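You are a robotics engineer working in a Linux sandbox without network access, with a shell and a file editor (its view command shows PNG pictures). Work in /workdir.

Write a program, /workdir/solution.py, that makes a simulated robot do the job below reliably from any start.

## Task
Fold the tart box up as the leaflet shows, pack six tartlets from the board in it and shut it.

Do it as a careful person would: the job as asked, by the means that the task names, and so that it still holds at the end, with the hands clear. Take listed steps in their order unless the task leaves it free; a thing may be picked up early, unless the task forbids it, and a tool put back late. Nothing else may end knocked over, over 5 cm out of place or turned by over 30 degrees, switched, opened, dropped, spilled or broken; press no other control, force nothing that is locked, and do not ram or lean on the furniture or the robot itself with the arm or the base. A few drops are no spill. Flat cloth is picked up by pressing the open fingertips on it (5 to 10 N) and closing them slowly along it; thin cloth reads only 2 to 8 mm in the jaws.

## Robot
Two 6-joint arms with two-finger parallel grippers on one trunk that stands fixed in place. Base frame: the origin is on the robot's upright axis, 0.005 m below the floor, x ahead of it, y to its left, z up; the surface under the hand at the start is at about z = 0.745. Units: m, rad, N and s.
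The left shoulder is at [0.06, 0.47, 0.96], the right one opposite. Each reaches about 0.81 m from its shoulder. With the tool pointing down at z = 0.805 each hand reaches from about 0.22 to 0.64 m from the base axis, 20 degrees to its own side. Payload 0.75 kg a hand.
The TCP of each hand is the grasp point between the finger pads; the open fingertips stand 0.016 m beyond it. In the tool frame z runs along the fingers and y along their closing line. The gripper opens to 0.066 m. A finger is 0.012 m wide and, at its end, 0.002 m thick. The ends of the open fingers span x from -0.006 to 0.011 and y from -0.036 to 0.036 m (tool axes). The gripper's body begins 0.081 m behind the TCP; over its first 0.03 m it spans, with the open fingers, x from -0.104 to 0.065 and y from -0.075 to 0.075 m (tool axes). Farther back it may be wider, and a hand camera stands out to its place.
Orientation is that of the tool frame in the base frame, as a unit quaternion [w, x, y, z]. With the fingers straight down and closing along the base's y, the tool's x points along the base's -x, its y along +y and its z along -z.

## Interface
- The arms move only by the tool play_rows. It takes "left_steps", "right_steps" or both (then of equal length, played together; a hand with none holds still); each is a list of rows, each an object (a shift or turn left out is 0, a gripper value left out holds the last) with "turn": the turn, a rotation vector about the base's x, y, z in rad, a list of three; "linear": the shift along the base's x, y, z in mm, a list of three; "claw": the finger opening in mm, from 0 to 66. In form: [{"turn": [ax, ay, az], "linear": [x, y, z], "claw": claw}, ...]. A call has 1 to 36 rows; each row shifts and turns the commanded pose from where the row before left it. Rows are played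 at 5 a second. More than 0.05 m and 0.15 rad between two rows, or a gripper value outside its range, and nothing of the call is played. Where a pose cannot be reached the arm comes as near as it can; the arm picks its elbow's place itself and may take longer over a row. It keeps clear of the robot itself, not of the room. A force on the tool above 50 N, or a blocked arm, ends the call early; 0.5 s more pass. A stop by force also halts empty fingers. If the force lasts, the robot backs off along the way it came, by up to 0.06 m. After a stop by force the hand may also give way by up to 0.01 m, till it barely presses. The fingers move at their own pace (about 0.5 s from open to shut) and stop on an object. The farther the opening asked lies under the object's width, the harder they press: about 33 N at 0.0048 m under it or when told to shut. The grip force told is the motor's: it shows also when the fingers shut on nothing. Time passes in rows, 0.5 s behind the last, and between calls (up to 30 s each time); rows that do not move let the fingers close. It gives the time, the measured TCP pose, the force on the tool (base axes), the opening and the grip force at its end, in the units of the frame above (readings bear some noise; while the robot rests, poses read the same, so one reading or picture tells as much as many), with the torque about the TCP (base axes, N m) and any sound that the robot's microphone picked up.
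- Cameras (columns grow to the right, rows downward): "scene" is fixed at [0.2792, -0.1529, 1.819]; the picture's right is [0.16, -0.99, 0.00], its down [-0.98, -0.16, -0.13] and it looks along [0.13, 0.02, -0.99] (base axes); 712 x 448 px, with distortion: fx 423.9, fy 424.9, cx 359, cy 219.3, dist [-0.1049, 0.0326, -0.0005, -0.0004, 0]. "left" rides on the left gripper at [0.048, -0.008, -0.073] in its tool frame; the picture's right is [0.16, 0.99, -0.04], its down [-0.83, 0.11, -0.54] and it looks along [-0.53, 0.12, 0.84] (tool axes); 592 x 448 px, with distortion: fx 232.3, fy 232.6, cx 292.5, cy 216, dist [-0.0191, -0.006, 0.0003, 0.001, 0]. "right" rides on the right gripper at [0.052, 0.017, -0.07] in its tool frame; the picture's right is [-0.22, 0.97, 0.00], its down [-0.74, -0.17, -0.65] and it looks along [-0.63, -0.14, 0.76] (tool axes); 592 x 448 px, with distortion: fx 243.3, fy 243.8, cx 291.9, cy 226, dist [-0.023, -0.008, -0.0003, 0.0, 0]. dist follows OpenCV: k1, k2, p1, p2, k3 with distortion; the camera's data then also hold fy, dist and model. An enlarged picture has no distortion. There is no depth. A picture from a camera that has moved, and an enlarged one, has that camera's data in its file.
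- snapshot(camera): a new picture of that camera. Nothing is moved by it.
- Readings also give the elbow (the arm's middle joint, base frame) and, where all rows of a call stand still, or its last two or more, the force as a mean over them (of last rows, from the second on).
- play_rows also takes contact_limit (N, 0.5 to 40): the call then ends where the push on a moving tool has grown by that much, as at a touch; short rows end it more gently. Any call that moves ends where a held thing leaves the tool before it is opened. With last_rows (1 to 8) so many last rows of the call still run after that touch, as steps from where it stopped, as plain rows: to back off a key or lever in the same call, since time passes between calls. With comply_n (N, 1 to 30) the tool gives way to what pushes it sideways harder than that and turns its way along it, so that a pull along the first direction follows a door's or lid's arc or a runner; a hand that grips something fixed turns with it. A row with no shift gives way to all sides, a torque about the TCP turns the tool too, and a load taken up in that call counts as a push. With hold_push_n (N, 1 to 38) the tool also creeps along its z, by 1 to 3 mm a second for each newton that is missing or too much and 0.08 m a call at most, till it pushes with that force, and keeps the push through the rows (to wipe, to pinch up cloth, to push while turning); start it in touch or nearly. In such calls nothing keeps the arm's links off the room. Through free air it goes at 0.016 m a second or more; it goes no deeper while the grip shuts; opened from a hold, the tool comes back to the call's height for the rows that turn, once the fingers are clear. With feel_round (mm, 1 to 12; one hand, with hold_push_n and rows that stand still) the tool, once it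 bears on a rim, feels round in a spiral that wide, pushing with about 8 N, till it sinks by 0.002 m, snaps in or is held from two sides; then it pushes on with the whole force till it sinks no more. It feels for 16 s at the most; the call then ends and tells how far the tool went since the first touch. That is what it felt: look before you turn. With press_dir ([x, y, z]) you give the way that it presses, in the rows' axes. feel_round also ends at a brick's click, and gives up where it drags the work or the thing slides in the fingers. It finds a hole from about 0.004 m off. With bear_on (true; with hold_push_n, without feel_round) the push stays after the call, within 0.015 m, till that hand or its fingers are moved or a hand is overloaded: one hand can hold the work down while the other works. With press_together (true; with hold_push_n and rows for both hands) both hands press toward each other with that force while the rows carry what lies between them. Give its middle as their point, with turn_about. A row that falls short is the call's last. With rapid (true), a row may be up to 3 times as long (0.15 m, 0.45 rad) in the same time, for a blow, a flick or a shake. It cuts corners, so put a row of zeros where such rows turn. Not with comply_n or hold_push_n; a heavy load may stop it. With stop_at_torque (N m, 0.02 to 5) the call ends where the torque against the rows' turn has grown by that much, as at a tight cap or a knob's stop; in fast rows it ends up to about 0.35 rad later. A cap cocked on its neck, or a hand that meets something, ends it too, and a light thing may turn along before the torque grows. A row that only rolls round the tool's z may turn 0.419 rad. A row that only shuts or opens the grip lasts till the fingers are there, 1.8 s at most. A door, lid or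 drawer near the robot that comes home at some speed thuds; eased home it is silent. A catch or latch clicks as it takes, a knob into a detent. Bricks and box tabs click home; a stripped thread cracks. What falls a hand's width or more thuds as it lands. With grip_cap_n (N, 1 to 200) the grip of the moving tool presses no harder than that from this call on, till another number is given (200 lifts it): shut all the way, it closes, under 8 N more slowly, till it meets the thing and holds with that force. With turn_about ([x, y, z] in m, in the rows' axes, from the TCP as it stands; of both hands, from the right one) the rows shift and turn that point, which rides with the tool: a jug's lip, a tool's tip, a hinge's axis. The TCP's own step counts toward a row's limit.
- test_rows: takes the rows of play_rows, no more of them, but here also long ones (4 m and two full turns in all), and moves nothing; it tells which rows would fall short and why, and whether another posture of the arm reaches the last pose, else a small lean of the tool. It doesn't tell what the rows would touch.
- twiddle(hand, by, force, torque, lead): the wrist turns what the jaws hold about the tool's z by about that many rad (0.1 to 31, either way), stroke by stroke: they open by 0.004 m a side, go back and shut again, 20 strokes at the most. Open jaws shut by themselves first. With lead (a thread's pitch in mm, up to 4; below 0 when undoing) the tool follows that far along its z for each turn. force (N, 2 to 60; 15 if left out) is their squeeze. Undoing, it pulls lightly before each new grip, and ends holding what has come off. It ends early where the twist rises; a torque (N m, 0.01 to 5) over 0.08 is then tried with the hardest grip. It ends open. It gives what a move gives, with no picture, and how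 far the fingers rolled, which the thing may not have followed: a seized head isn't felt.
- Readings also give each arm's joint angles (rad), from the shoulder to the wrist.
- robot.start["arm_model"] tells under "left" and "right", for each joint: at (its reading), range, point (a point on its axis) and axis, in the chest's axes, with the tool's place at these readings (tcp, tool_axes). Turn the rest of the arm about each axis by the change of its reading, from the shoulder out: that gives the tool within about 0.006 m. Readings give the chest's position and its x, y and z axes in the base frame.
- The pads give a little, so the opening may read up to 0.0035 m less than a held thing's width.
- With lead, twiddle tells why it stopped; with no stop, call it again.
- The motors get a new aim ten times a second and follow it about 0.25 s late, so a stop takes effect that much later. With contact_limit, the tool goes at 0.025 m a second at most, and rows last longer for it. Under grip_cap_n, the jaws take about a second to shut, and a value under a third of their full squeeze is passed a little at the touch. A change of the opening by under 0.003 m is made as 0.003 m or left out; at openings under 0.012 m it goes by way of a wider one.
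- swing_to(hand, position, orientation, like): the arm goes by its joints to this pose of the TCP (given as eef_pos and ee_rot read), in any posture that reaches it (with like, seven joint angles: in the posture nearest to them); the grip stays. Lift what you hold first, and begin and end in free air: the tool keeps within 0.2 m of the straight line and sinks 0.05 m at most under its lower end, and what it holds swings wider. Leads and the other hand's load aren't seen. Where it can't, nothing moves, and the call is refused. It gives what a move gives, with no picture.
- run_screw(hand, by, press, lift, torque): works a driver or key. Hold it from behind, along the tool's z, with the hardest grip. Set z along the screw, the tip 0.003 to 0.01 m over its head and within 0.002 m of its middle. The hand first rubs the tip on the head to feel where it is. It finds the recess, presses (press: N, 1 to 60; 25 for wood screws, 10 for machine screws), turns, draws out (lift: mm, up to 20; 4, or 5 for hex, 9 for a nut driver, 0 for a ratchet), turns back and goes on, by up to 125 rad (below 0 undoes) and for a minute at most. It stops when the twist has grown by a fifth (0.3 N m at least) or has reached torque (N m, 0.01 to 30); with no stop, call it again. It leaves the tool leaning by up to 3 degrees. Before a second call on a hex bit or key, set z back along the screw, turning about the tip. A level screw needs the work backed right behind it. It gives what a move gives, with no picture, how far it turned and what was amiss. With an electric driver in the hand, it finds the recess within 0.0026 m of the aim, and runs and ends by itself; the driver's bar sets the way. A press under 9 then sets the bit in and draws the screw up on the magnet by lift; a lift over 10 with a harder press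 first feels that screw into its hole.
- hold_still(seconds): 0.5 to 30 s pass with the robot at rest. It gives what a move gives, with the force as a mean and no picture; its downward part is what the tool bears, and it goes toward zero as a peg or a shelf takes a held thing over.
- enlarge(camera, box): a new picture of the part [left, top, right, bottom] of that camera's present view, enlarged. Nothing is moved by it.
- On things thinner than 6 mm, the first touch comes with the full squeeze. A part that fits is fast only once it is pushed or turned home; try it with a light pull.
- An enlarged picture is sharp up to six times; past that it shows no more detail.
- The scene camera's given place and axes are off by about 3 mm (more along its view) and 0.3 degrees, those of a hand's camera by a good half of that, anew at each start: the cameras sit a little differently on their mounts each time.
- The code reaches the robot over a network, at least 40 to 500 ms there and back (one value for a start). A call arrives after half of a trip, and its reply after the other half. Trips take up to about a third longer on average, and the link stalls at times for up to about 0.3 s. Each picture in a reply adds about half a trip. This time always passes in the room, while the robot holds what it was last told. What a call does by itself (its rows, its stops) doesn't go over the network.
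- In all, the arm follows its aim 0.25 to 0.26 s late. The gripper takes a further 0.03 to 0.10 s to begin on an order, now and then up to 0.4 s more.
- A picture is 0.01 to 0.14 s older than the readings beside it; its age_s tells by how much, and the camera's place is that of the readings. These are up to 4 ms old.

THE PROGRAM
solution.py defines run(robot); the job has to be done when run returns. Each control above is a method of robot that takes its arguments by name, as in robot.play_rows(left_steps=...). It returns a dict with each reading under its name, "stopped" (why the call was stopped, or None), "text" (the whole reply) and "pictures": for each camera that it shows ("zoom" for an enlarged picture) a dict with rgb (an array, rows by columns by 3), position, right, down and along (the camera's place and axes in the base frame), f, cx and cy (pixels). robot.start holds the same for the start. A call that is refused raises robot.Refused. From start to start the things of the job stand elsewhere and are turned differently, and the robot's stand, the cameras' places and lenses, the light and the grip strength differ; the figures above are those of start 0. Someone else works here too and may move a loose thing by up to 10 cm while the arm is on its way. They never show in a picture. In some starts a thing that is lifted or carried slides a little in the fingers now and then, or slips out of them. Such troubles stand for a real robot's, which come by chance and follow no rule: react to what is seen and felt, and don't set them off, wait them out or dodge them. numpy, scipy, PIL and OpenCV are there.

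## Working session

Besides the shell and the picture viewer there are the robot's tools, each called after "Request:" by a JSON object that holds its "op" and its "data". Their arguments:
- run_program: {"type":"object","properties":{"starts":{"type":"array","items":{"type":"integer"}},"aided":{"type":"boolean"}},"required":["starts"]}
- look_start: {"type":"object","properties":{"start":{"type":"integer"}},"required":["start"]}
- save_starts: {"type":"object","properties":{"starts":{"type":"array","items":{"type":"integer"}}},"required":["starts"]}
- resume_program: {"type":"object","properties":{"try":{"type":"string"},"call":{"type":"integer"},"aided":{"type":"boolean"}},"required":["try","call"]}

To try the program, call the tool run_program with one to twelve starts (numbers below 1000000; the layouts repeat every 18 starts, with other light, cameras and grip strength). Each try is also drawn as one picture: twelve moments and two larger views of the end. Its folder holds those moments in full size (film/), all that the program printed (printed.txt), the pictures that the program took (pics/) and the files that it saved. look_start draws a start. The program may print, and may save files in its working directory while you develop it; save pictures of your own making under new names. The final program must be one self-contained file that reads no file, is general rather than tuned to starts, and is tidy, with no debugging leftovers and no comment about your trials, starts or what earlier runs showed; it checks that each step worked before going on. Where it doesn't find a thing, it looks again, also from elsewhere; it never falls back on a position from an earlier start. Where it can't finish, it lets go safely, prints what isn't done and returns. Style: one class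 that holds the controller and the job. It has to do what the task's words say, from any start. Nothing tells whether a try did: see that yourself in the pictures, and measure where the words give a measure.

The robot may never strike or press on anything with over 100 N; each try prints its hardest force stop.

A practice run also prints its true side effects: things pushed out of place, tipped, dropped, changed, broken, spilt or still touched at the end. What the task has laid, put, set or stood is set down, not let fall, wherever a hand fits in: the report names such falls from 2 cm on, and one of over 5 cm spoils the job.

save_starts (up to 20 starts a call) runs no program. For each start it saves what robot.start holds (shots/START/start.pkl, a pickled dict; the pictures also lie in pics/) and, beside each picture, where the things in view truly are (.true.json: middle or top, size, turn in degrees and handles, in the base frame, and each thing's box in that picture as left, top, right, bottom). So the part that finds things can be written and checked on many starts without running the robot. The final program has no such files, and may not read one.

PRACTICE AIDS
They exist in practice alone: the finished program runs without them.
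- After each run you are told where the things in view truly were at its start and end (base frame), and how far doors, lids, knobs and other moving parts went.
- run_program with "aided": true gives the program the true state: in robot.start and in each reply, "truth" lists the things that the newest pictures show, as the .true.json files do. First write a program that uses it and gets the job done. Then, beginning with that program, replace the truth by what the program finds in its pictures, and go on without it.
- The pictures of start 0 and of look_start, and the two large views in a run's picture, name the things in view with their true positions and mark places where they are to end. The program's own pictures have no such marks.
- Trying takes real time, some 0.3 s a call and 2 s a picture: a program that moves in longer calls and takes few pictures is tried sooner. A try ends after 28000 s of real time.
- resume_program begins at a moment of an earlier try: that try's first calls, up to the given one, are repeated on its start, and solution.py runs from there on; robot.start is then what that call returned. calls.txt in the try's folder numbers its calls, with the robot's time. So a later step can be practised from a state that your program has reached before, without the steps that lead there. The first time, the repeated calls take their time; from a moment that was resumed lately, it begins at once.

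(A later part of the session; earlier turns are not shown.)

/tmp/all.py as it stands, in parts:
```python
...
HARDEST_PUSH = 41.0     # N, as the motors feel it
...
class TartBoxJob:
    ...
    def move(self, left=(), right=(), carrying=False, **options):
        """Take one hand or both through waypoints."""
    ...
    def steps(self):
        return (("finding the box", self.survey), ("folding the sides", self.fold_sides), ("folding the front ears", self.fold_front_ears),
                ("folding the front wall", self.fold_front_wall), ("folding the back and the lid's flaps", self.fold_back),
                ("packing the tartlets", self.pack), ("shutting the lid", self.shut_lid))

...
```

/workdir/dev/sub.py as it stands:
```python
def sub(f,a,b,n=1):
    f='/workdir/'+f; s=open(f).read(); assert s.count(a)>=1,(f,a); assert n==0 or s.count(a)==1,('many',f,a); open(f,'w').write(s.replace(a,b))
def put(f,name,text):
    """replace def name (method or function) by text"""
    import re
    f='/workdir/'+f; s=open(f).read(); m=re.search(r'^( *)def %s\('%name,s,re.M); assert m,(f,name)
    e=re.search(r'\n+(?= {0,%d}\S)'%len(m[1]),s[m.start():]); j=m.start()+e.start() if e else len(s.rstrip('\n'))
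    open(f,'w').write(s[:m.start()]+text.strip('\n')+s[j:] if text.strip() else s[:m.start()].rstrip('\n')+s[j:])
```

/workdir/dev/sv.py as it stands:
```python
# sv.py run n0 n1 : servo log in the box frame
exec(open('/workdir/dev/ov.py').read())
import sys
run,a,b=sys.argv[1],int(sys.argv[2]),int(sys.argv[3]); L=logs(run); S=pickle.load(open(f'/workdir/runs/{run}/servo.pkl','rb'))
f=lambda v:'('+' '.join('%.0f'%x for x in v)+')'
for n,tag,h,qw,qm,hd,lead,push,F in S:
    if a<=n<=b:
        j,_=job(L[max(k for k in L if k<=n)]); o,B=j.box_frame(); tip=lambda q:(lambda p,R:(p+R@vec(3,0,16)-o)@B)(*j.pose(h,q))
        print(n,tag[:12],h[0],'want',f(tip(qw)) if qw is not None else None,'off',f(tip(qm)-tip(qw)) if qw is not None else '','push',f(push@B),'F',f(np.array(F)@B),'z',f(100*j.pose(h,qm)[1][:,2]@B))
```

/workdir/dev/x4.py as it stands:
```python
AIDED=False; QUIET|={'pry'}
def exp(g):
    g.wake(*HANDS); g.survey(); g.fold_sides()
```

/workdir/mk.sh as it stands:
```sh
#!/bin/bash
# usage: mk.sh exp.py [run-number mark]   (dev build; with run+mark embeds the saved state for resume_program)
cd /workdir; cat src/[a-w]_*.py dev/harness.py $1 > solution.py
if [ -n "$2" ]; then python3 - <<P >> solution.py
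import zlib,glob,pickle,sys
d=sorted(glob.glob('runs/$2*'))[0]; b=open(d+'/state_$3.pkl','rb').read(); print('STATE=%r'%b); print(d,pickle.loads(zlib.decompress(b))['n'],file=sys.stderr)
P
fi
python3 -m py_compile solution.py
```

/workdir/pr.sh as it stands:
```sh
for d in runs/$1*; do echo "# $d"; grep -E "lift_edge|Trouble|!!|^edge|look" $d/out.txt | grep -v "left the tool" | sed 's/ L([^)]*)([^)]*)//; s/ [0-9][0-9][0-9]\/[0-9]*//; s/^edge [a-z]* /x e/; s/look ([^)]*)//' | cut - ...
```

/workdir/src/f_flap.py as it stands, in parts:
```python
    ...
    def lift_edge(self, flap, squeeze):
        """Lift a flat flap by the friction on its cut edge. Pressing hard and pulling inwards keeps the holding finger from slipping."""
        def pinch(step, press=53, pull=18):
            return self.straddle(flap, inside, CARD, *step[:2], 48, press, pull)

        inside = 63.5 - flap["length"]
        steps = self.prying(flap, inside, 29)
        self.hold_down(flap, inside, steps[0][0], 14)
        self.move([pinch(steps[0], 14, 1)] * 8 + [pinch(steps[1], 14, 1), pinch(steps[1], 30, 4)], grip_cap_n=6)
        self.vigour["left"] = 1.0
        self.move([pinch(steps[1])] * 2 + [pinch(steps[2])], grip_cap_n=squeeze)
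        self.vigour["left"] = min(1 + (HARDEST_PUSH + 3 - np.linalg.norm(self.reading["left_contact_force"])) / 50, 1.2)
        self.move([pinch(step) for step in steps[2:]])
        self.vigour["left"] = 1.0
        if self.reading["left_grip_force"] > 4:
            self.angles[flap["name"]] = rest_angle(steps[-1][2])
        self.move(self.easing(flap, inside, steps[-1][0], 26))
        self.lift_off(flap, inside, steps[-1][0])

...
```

```bash
cd /workdir && python3 - <<'P'
exec(open('dev/sub.py').read())
f='src/f_flap.py'
s=open(f).read()
a=s.index('''        self.vigour["left"] = 1.0
        self.move([pinch(steps[1])] * 2'''); b=s.index('''        if self.reading["left_grip_force"] > 4:
            self.angles[flap''')
s=s[:a]+'''        vigour = 1.0
        for part in (steps[1:2] * 3, steps[2:3], steps[3:6], steps[6:]):
            self.vigour["left"] = vigour
            self.move([pinch(step) for step in part], grip_cap_n=squeeze)
            vigour = min(vigour + (HARDEST_PUSH + 2 - np.linalg.norm(self.reading["left_contact_force"])) / 45, 1.7)
        self.vigour["left"] = 1.0
'''+s[b:]
open(f,'w').write(s)
P
./mk.sh dev/x4.py; python3 dev/sv.py 122_start211 268 276;  python3 dev/sv.py 122_start210 255 300 | grep raise | head -7
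```

```text
268 raise_back_w r want (-97 -49 39) off (-2 -0 -4) push (0 0 0) F (4 10 -5) z (1 63 -77)
269 approach l want (-0 307 31) off (-2 0 -2) push (0 0 0) F (0 0 2) z (-1 -65 -76)
270 approach l want (-0 307 31) off (-1 -1 -2) push (0 0 0) F (-1 -0 -4) z (-1 -65 -76)
271 raise_back_w l want (-1 257 33) off (5 12 1) push (0 0 0) F (5 8 -4) z (2 -63 -78)
272 raise_back_w r want (-97 -46 36) off (3 -5 -2) push (0 0 -12) F (-8 -22 22) z (1 56 -83)
274 raise_back_w l want (-0 306 111) off (1 0 1) push (0 0 0) F (-1 -1 -4) z (0 -64 -77)
275 release_box r want (-109 -110 58) off (-0 1 -2) push (0 0 0) F (3 6 -4) z (2 57 -82)
276 park l want (-168 462 247) off (0 1 2) push (0 0 0) F (3 3 2) z (1 1 -100)
276 park r want (-117 -766 247) off (0 1 3) push (0 0 0) F (5 -1 0) z (0 -1 -100)
256 raise_back_w l want (-2 306 111) off (2 1 -0) push (0 0 0) F (1 -0 -4) z (0 -64 -77)
263 raise_back_w r want (-97 -49 39) off (-1 2 -2) push (0 0 0) F (5 11 -3) z (1 64 -77)
266 raise_back_w l want (-0 257 33) off (1 1 0) push (0 0 0) F (4 4 -2) z (-0 -64 -77)
267 raise_back_w r want (-97 -46 36) off (2 -0 -1) push (0 0 -12) F (-3 -10 15) z (2 58 -82)
269 raise_back_w l want (0 306 111) off (1 -0 -0) push (0 0 0) F (1 -1 -4) z (-0 -64 -77)
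277 raise_back_w r want (-97 -49 39) off (1 1 -1) push (0 0 0) F (4 9 -2) z (1 64 -77)
279 raise_back_w l want (1 256 33) off (1 2 -1) push (0 0 0) F (4 3 -4) z (-0 -64 -77)
```

Request:
{"op": "run_program", "data": {"starts": [207,202], "aided": true}}

```text
start 207: the program ran to its end; ended at 413 s after 175 calls; force stops 0; side effects: none; picture: runs/134_start207/film.png
truly, at the start (base frame, m): tart box middle [0.326, 0.29, 0.748], turned 47.0 degrees; tartlet middle [0.468, -0.172, 0.77], turned -65.0 degrees; tart box inside top [0.325, 0.291, 0.75], turned 47.0 degrees; tartlet middle [0.392, -0.136, 0.77], turned -102.0 degrees; tartlet middle [0.35, 0.015, 0.77], turned 51.0 degrees; tartlet middle [0.444, 0.023, 0.77], turned 145.0 degrees; tartlet middle [0.36, -0.053, 0.77], turned -118.0 degrees; tartlet middle [0.455, -0.051, 0.77], turned -67.0 degrees; board middle [0.42, -0.068, 0.753], turned -177.0 degrees; tart box front wall middle [0.407, 0.214, 0.748], turned to -0.0 degrees (shut 90.0, open 0.0); tart box wall top middle [0.427, 0.196, 0.748], turned to -0.0 degrees (shut 90.0, open 0.0); tart box right front ear middle [0.49, 0.301, 0.748], turned to -0.0 degrees (shut 90.0, open 0.0); tart box right side middle [0.408, 0.378, 0.748], turned to 0.0 degrees (shut 90.0, open 0.0); tart box inner wall middle [0.446, 0.178, 0.748], turned to 0.0 degrees (shut 90.0, open 0.0); box leaflet middle [0.65, 0.335, 0.88], turned -64.0 degrees; tart box left front ear middle [0.327, 0.125, 0.748], turned to -0.0 degrees (shut 90.0, open 0.0)
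truly, at the end (base frame, m): tart box middle [0.393, 0.29, 0.748], turned 18.0 degrees; tartlet middle [0.468, -0.172, 0.77], turned -65.0 degrees; tart box inside top [0.393, 0.291, 0.75], turned 18.0 degrees; tartlet middle [0.392, -0.136, 0.77], turned -102.0 degrees; tartlet middle [0.35, 0.015, 0.77], turned 51.0 degrees; tartlet middle [0.444, 0.023, 0.77], turned 145.0 degrees; tartlet middle [0.36, -0.053, 0.77], turned -118.0 degrees; tartlet middle [0.455, -0.051, 0.77], turned -67.0 degrees; tart box lid flap middle [0.297, 0.59, 0.748], turned to 0.0 degrees (shut 90.0, open 0.0); tart box lid middle [0.328, 0.495, 0.748], turned to 0.0 degrees (shut 90.0, open 0.0); tart box left lid wing middle [0.222, 0.464, 0.748], turned to 0.1 degrees (shut 90.0, open 0.0); tart box right lid wing middle [0.432, 0.531, 0.748], turned to 0.0 degrees (shut 90.0, open 0.0); tart box left back ear middle [0.26, 0.362, 0.77], turned to -5.6 degrees (shut 90.0, open 0.0); tart box back wall middle [0.36, 0.395, 0.748], turned to -0.0 degrees (shut 90.0, open 0.0); tart box right back ear middle [0.46, 0.426, 0.77], turned to -4.4 degrees (shut 90.0, open 0.0)
truly, parts that move: tart box front wall turns from 90 (shut) to 0 (open) degrees: -0 at the start, -0 to 0.1 on the way, -0 at the end; tart box wall top turns from 90 (shut) to 0 (open) degrees: -0 at the start, -0 to -0 on the way, -0 at the end; tart box right front ear turns from 90 (shut) to 0 (open) degrees: -0 at the start, -4.2 to -0 on the way, -4.1 at the end; tart box right side turns from 90 (shut) to 0 (open) degrees: 0 at the start, 0 to 120.9 on the way, 74.7 at the end; tart box inner wall turns from 90 (shut) to 0 (open) degrees: 0 at the start, 0 to 0 on the way, 0 at the end; tart box left front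 ear turns from 90 (shut) to 0 (open) degrees: -0 at the start, -5.5 to 0.1 on the way, -5.5 at the end; tart box right lid wing turns from 90 (shut) to 0 (open) degrees: 0 at the start, 0 to 0 on the way, 0 at the end; tart box right back ear turns from 90 (shut) to 0 (open) degrees: 0 at the start, -4.5 to 0 on the way, -4.4 at the end

start 202: the program ran to its end; ended at 399 s after 151 calls; force stops 0; side effects: none; picture: runs/134_start202/film.png
truly, at the start (base frame, m): tart box middle [0.302, 0.248, 0.744], turned 10.0 degrees; tartlet middle [0.395, -0.201, 0.765], turned 38.0 degrees; tart box inside top [0.302, 0.25, 0.745], turned 10.0 degrees; tartlet middle [0.413, -0.115, 0.765], turned 165.0 degrees; tartlet middle [0.329, -0.15, 0.765], turned 87.0 degrees; tartlet middle [0.358, 0.02, 0.765], turned -49.0 degrees; tartlet middle [0.442, -0.004, 0.765], turned 171.0 degrees; tartlet middle [0.354, -0.091, 0.765], turned 77.0 degrees; board middle [0.384, -0.094, 0.748], turned -12.0 degrees; tart box front wall middle [0.322, 0.14, 0.744], turned to -0.0 degrees (shut 90.0, open 0.0); tart box wall top middle [0.327, 0.113, 0.744], turned to -0.0 degrees (shut 90.0, open 0.0); tart box inner wall middle [0.331, 0.087, 0.744], turned to 0.0 degrees (shut 90.0, open 0.0); tart box left front ear middle [0.204, 0.116, 0.744], turned to -0.0 degrees (shut 90.0, open 0.0); tart box right front ear middle [0.44, 0.159, 0.744], turned to -0.0 degrees (shut 90.0, open 0.0); tart box left side middle [0.184, 0.226, 0.744], turned to 0.0 degrees (shut 90.0, open 0.0); tart box right side middle [0.42, 0.27, 0.744], turned to 0.0 degrees (shut 90.0, open 0.0)
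truly, at the end (base frame, m): tart box middle [0.403, 0.275, 0.744], turned 5.0 degrees; tartlet middle [0.395, -0.201, 0.765], turned 38.0 degrees; tart box inside top [0.403, 0.276, 0.745], turned 5.0 degrees; tartlet middle [0.413, -0.115, 0.765], turned 165.0 degrees; tartlet middle [0.329, -0.15, 0.765], turned 87.0 degrees; tartlet middle [0.358, 0.02, 0.765], turned -49.0 degrees; tartlet middle [0.442, -0.004, 0.765], turned 171.0 degrees; tartlet middle [0.354, -0.091, 0.765], turned 77.0 degrees; tart box left lid wing middle [0.275, 0.483, 0.744], turned to 0.1 degrees (shut 90.0, open 0.0); tart box lid flap middle [0.377, 0.589, 0.744], turned to 0.0 degrees (shut 90.0, open 0.0); tart box lid middle [0.385, 0.489, 0.744], turned to 0.0 degrees (shut 90.0, open 0.0); tart box left back ear middle [0.291, 0.375, 0.766], turned to -1.2 degrees (shut 90.0, open 0.0); tart box back wall middle [0.394, 0.385, 0.744], turned to -0.0 degrees (shut 90.0, open 0.0); tart box right lid wing middle [0.495, 0.501, 0.744], turned to 0.0 degrees (shut 90.0, open 0.0); board middle [0.384, -0.094, 0.748], turned -12.0 degrees; tart box right back ear middle [0.498, 0.393, 0.766], turned to -1.1 degrees (shut 90.0, open 0.0)
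truly, parts that move: tart box front wall turns from 90 (shut) to 0 (open) degrees: -0 at the start, -0 to 0.1 on the way, 0 at the end; tart box wall top turns from 90 (shut) to 0 (open) degrees: -0 at the start, -0 to -0 on the way, -0 at the end; tart box inner wall turns from 90 (shut) to 0 (open) degrees: 0 at the start, 0 to 0 on the way, -0 at the end; tart box left front ear turns from 90 (shut) to 0 (open) degrees: -0 at the start, -1.1 to 0.1 on the way, -1.1 at the end; tart box right front ear turns from 90 (shut) to 0 (open) degrees: -0 at the start, -1.1 to -0 on the way, -1 at the end; tart box left side turns from 90 (shut) to 0 (open) degrees: 0 at the start, 0 to 117.5 on the way, 74.5 at the end; tart box right side turns from 90 (shut) to 0 (open) degrees: 0 at the start, 0 to 111.3 on the way, 72.7 at the end; tart box lid flap turns from 90 (shut) to 0 (open) degrees: 0 at the start, 0 to 0 on the way, 0 at the end
```

```bash
cd /workdir && ./pr.sh 134
```

```text
# runs/134_start202
  ; rs~0 ;e32.0 0.003;F(17 -3 43) g63.1/12 box=(-4 -1 1) rs=2;F(16 -4 38) g63.1/12 box=(-5 -0 1) rs=5;F(16 -4 42) g62.3/13 rs=14;F(8 -2 41) g59.3/12 rs=40; rs~15 box=0;e-5.0 0.009; rs~61 rs=58;e58.0 0.14;  ; rs~69 rfe=-1 rs=74 rbe=-1;e24.0 0.015;e70.0 0.177;  ;  ; ls~-3 ;e38.0 0.003;F(-5 -0 20) g54.7/13 box=(8 -1 1) ls=2;F(-12 2 34) g54.3/12 box=(9 -1 1) ls=4;F(-3 2 22) g52.8/1 box=(10 -1 1) ls=6;F(-10 1 35) g45.2/0 box=(11 -1 1) ls=0; ls~-3 box=0;e80.0 0.003;F(-8 3 28) g59.7/11 box=(3 -1 0);F(-10 3 28) g59.7/11 box=(4 -1 0) ls=5;F(-12 2 36) g58.9/12 box=(8 -2 0) ls=12;F(-9 0 33) g46.7/0 ls=1; ls~-2 box=0;e30.0 0.003;F(-7 1 23) g60.0/10 box=(3 -0 0) ls=3;F(-10 1 32) g60.0/10 box=(4 -0 0) ls=6;F(-13 0 35) g59.7/10 box=(8 -0 0) ls=14;F(-13 1 41) g57.0/9 box=(9 1 0) ls=37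; ls~12 box=0;e44.0 0.003; ls~53 ls=51;e51.0 0.1;  box=(2 0 0); ls~57 box=0 lfe=-1 ls=74 lbe=-1;e73.0 0.102;

# runs/134_start207
  ; rs~-0 ;e63.0 0.002;F(18 -11 30) g58.0/13 ;F(21 -11 38) g57.8/13 rs=5;F(19 -10 38) g57.5/11 rs=13;F(16 -7 27) g52.1/10 rs=35; rs~12 ;e78.0 0.002; rs~7 rs=45;e46.0 0.025;  rs=48;  ; rs~78 rfe=-4 rs=75 rbe=-4;e74.0 0.145;  ; ls~0 ;e67.0 0.002;F(-13 4 32) g58.3/13 ;F(-15 7 39) g58.2/12 ls=5;F(-15 6 39) g57.8/11 ls=14;F(-11 3 34) g44.4/0 ls=0; ls~-0 ;e42.0 0.003;F(-12 3 34) g59.2/12 ;F(-13 5 38) g59.2/13 ls=5;F(-14 5 37) g58.6/11 ls=14;F(-10 1 32) g45.7/0 ls=0; ls~0 ;e51.0 0.003;F(-12 6 36) g59.5/10 ;F(-13 7 38) g59.4/9 ls=6;F(-14 7 39) g58.8/8 ls=14;F(-10 2 32) g47.9/0 ls=1; ls~1 ;e91.0 0.003;F(-11 3 34) g58.7/14 ;F(-13 3 35) g58.6/14 ls=6;F(-15 3 41) g58.0/16 ls=15;F(-10 0 30) g44.3/0 ls=2; ls~2 ;e41.0 0.003;F(-5 1 34) g61.0/8 ls=6;F(-10 2 35) g60.8/10 ;F(-13 2 37) g60.7/10 ls=9;F(-13 2 34) g60.2/9 ls=17;F(-16 3 41) g57.4/10 ls=41; ls~18 ;e72.0 0.003; ls~49 ls=46;e48.0 0.059;  box=(0 -2 1) ls=47;  box=0; ls~73 lfe=-6 lbe=-6 ls=74;e74.0 0.236;
```

```bash
cd /workdir && ls && cat mk.sh && wc src/* && cat src/k_run.py && cat dev/x1.py && cat dev/harness.py
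```

```text
__pycache__
dev
fl.sh
last.sh
mk.sh
mont.py
o.sh
old
pics
pr.sh
runs
shots
solution.py
src
src_104
st.sh
start0
#!/bin/bash
# usage: mk.sh exp.py [run-number mark]   (dev build; with run+mark embeds the saved state for resume_program)
cd /workdir; cat src/[a-w]_*.py dev/harness.py $1 > solution.py
if [ -n "$2" ]; then python3 - <<P >> solution.py
import zlib,glob,pickle,sys
d=sorted(glob.glob('runs/$2*'))[0]; b=open(d+'/state_$3.pkl','rb').read(); print('STATE=%r'%b); print(d,pickle.loads(zlib.decompress(b))['n'],file=sys.stderr)
P
fi
python3 -m py_compile solution.py
  170  1008  7051 src/a_head.py
  121   887  6184 src/b_vis.py
  401  2790 22509 src/c_ctl.py
  238  1502 13674 src/d_see.py
   80   625  5275 src/e_plan.py
  167  1224 10112 src/f_flap.py
  169  1232  9897 src/g_front.py
   73   488  3852 src/h_back.py
  171  1155 10533 src/i_pack.py
  119   773  6626 src/j_shut.py
   38   134  1448 src/k_run.py
 1747 11818 97161 total

    # ---- The job

    def survey(self):
        self.park(*HANDS)
        self.find_blank()
        self.map_table(self.picture("scene"))
        for hand, views in (("left", 8), ("right", 6)):
            self.calibrate(hand, views)
            self.park(hand)
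        self.look()
        self.see_tartlets()

    def attempt(self, what, step):
        """Do a step of the job; after a trouble, let go and begin it again."""
        for _ in range(3):
            self.vigour = dict.fromkeys(HANDS, 1.0)
            try:
                step()
                return True
            except (Trouble, self.robot.Refused) as trouble:
                print(f"Trouble {what}: {trouble}")
                self.let_go()
        return False

    def steps(self):
        return (("finding the box", self.survey), ("folding the sides", self.fold_sides), ("folding the front ears", self.fold_front_ears),
                ("folding the front wall", self.fold_front_wall), ("folding the back and the lid's flaps", self.fold_back),
                ("packing the tartlets", self.pack), ("shutting the lid", self.shut_lid))

    def run(self):
        self.wake(*HANDS)
        steps = self.steps()
        for number, (what, step) in enumerate(steps):
            if not self.attempt(what, step):
                print("Not done:", ", ".join(what for what, _ in steps[number:]))
                return
        print("The box is folded, packed and shut.")
AIDED=False
QUIET|={'tuck_lid_flap','lower_lid','let_go','roll_front_wall'}
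NAMES='cal sides ears front back packed shut'.split()
def exp(g):
    if not STATE: g.wake(*HANDS)
    k=NAMES.index({'be':'front','flat':'front'}.get(g.stage,g.stage))+1 if STATE else 0
    for n,(what,f) in list(zip(NAMES,g.steps()))[k:]:
        if not g.attempt(what,f): print('Not done',n); return
        g.mark(n)


import zlib, pickle, builtins, traceback, time
np.set_printoptions(suppress=True, linewidth=200, precision=1)
_f=open('out.txt','w')
def print(*a): builtins.print(*a,file=_f,flush=True)
_s=lambda a,k=1:'('+' '.join('%.*f'%(k,x) for x in a)+')'
_n=lambda n:''.join(w[0] for w in n.split())
class Dev(TartBoxJob):
    def __init__(s,robot):
        s.n=0; s.T={}; s.log=[]; s.tips={h:0 for h in HANDS}; s.shown={}; s.t0=None; s.quiet=False; s.looking=None; s.take(robot.start); super().__init__(robot)
    def take(s,r):
        for t in r.get('truth',[]):
            if t['name']!='tartlet': s.T[t['name'].replace('tart box ','')]=t
        N={t['name']:t for t in r.get('truth',[])}
        if 'tart box lid' in N and 'tart box' in N and 'tart box back wall' not in N:
            b=N['tart box']; d=(np.array(N['tart box lid']['pivot'])-b['centre'])*1000@about(Z,b['yaw']); s.T['back wall']=dict(now=bearing((d[1]-86.5,d[2]-b['tilt']*1.5))-b['tilt'])
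        if 'truth' in r: s.fresh=[t['name'].replace('tart box ','') for t in r['truth']]; s.tarts=[t for t in r['truth'] if t['name']=='tartlet']
    def call(s,c,**k):
        s.n+=1; r=super().call(c,**k); s.take(r)
        if c!='snapshot' and c!='enlarge':
            extra=[l for l in r['text'].split('\n') if not l.startswith(('time','left_','right_','chest','left joints','right joints','stops so far','head pan'))]
            if extra: print('  !!',[e[:200] for e in extra])
        return r
    def tbox(s):
        b=s.T['tart box']; t=vec(b['centre'][0]*1000,b['centre'][1]*1000,b['yaw'])
        if s.t0 is None: s.t0=s.box-t
        return t+s.t0
    def truth(s):
        if not s.T: return ''
        d=s.tbox()-s.box; now={'box':(_s(np.r_[d[:2]@about(Z,s.box[2])[:2,:2],d[2]],0) if abs(d).max()>1.6 else '0')+('tilt%g'%s.T['tart box']['tilt'] if s.T['tart box']['tilt'] else '')}
        now.update({_n(n):'%.0f'%(round(t['now'])+0.) for n,t in s.T.items() if 'now' in t})
        o=' '.join('%s=%s'%kv for kv in now.items() if s.shown.get(kv[0],'0')!=kv[1]); s.shown=now; return o
    def sync(s,box=True):
        s.angles.update({n:t['now'] for n,t in s.T.items() if n in s.angles})
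        if box: s.box=s.tbox()
    def move(s,left=(),right=(),**k):
        import sys; fr=sys._getframe(1); n=s.n
        while fr.f_code.co_name in ('settle','travel','follow'): fr=fr.f_back
        tag=fr.f_code.co_name; K=SPLIT.get(tag)
        if K and (not len(left) or not len(right)):
            for i in range(0,max(len(left),len(right)),K): s.move1(tag,left[i:i+K],right[i:i+K],**k)
        else: s.move1(tag,left,right,**k)
    def move1(s,tag,left,right,**k):
        n=s.n
        try: super().move(left,right,**k)
        finally:
            for h,w in zip(HANDS,(left,right)):
                if len(w): SERVO.append((s.n,tag,h,s.joints(h,*s.wanted[h]),s.motors(h),s.heading[h].copy(),s.lead[h].copy(),s.push[h],s.reading[h+'_contact_force']))
            o='%d %s:'%(s.n,tag); c,B=s.box_frame()
            for h,w in zip(HANDS,(left,right)):
                if not len(w):
                    if tag in SPLIT and s.push[h].any(): o+=' %sF%s'%(h[0],_s(s.reading[h+'_contact_force']@B,0))
                    continue
                p,R=s.pose(h); g=s.gap(h); sd=np.sign(w[-1]['tip'][1]); tp=lambda k:_s((p+R@vec(3,k*(g/2+1),16)-c)@B)
                o+=' %s%s%s F%s g%.1f/%.0f'%(h[0].upper(),tp(sd),tp(-sd) if sd else '',_s(s.reading[h+'_contact_force']@B,0),g,s.reading[h+'_grip_force'])+(' z%s y%s'%(_s(R[:,2]@B,2),_s(R[:,1]@B,2)) if tag in SPLIT else '')
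            if s.n>n and not s.quiet and tag not in QUIET: print(o,s.truth())
    def picture(s,camera,reply=None):
        p=super().picture(camera,reply)
        if reply is not s.robot.start: s.log.append(dict(n=s.n,pic={k:v for k,v in p.items() if k not in('smooth','rgb')},png=cv2.imencode('.png',p['rgb'])[1],state=s.state(),look=s.looking,motors={h:s.motors(h) for h in HANDS},gaps={h:s.gap(h) for h in HANDS}))
        return p
    def state(s): return pickle.loads(pickle.dumps({k:v for k,v in s.__dict__.items() if k not in('overview','robot','log','reading','heights','room','support','board')}))
    def close_up(s,*a):
        p=super().close_up(*a)
        if s.looking and AIDED: s.sync(False)
        return p
    def look(s,*a,**k):
        b=s.box.copy(); an=dict(s.angles); s.looking=(s.n,a,k)
        if AIDED: s.sync(False)
        try: r=super().look(*a,**k)
        finally: s.looking=None
        d=s.box-b
        print('%d look'%s.n,_s(np.r_[d[:2]@about(Z,b[2])[:2,:2],d[2]],0),' '.join('%s~%.0f'%(_n(n),s.angles[n]) for n in dict(a[0] if a else ())),'%d/%d'%s.counts,s.truth())
        if AIDED:
            s.sync(False); d=s.tbox()-s.box
            if abs(d).max()>4: s.sync()
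        return r
    def find_blank(s):
        super().find_blank()
        if s.T: s.t0=None; s.tbox()
    def mark(s,name): open('state_%s.pkl'%name,'wb').write(zlib.compress(pickle.dumps({**s.state(),**{k:np.minimum(s.__dict__[k],250).astype(s.__dict__[k].dtype).round() for k in ('heights','support','board') if k in s.__dict__},'stage':name}))); print('== mark',name,s.n,'t=%.0f'%s.reading['time'])
SERVO=[]; SPLIT={}
QUIET={'calibrate','park','hover','hold_down','approach','lift_off','carry','release_box','hold_box','transfer','bring','hover','bend','crease','fold_front_ear','seat_far_ear','fold_back_ears','raise_back_wall'}
STATE=None; AIDED=True
def run(robot):
    extra=not {'scene','zoom'}&set(robot.start.get('pictures',()))
    if extra: robot.start={**robot.start,**robot.hold_still(seconds=0.5),**robot.snapshot(camera='scene')}
    g=Dev(robot)
    if STATE: g.__dict__.update(pickle.loads(zlib.decompress(STATE))); g.__dict__.pop('room',0); g.n+=2*extra; g.take(robot.start); g.overview=g.picture('scene')
    try: exp(g)
    except Trouble as e: print('TROUBLE',e,[f.name for f in traceback.extract_tb(e.__traceback__)])
    except Exception: print(traceback.format_exc()[-700:])
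    finally: g.mark('end'); pickle.dump(g.log,open('log.pkl','wb')); pickle.dump(SERVO,open('servo.pkl','wb'))
```

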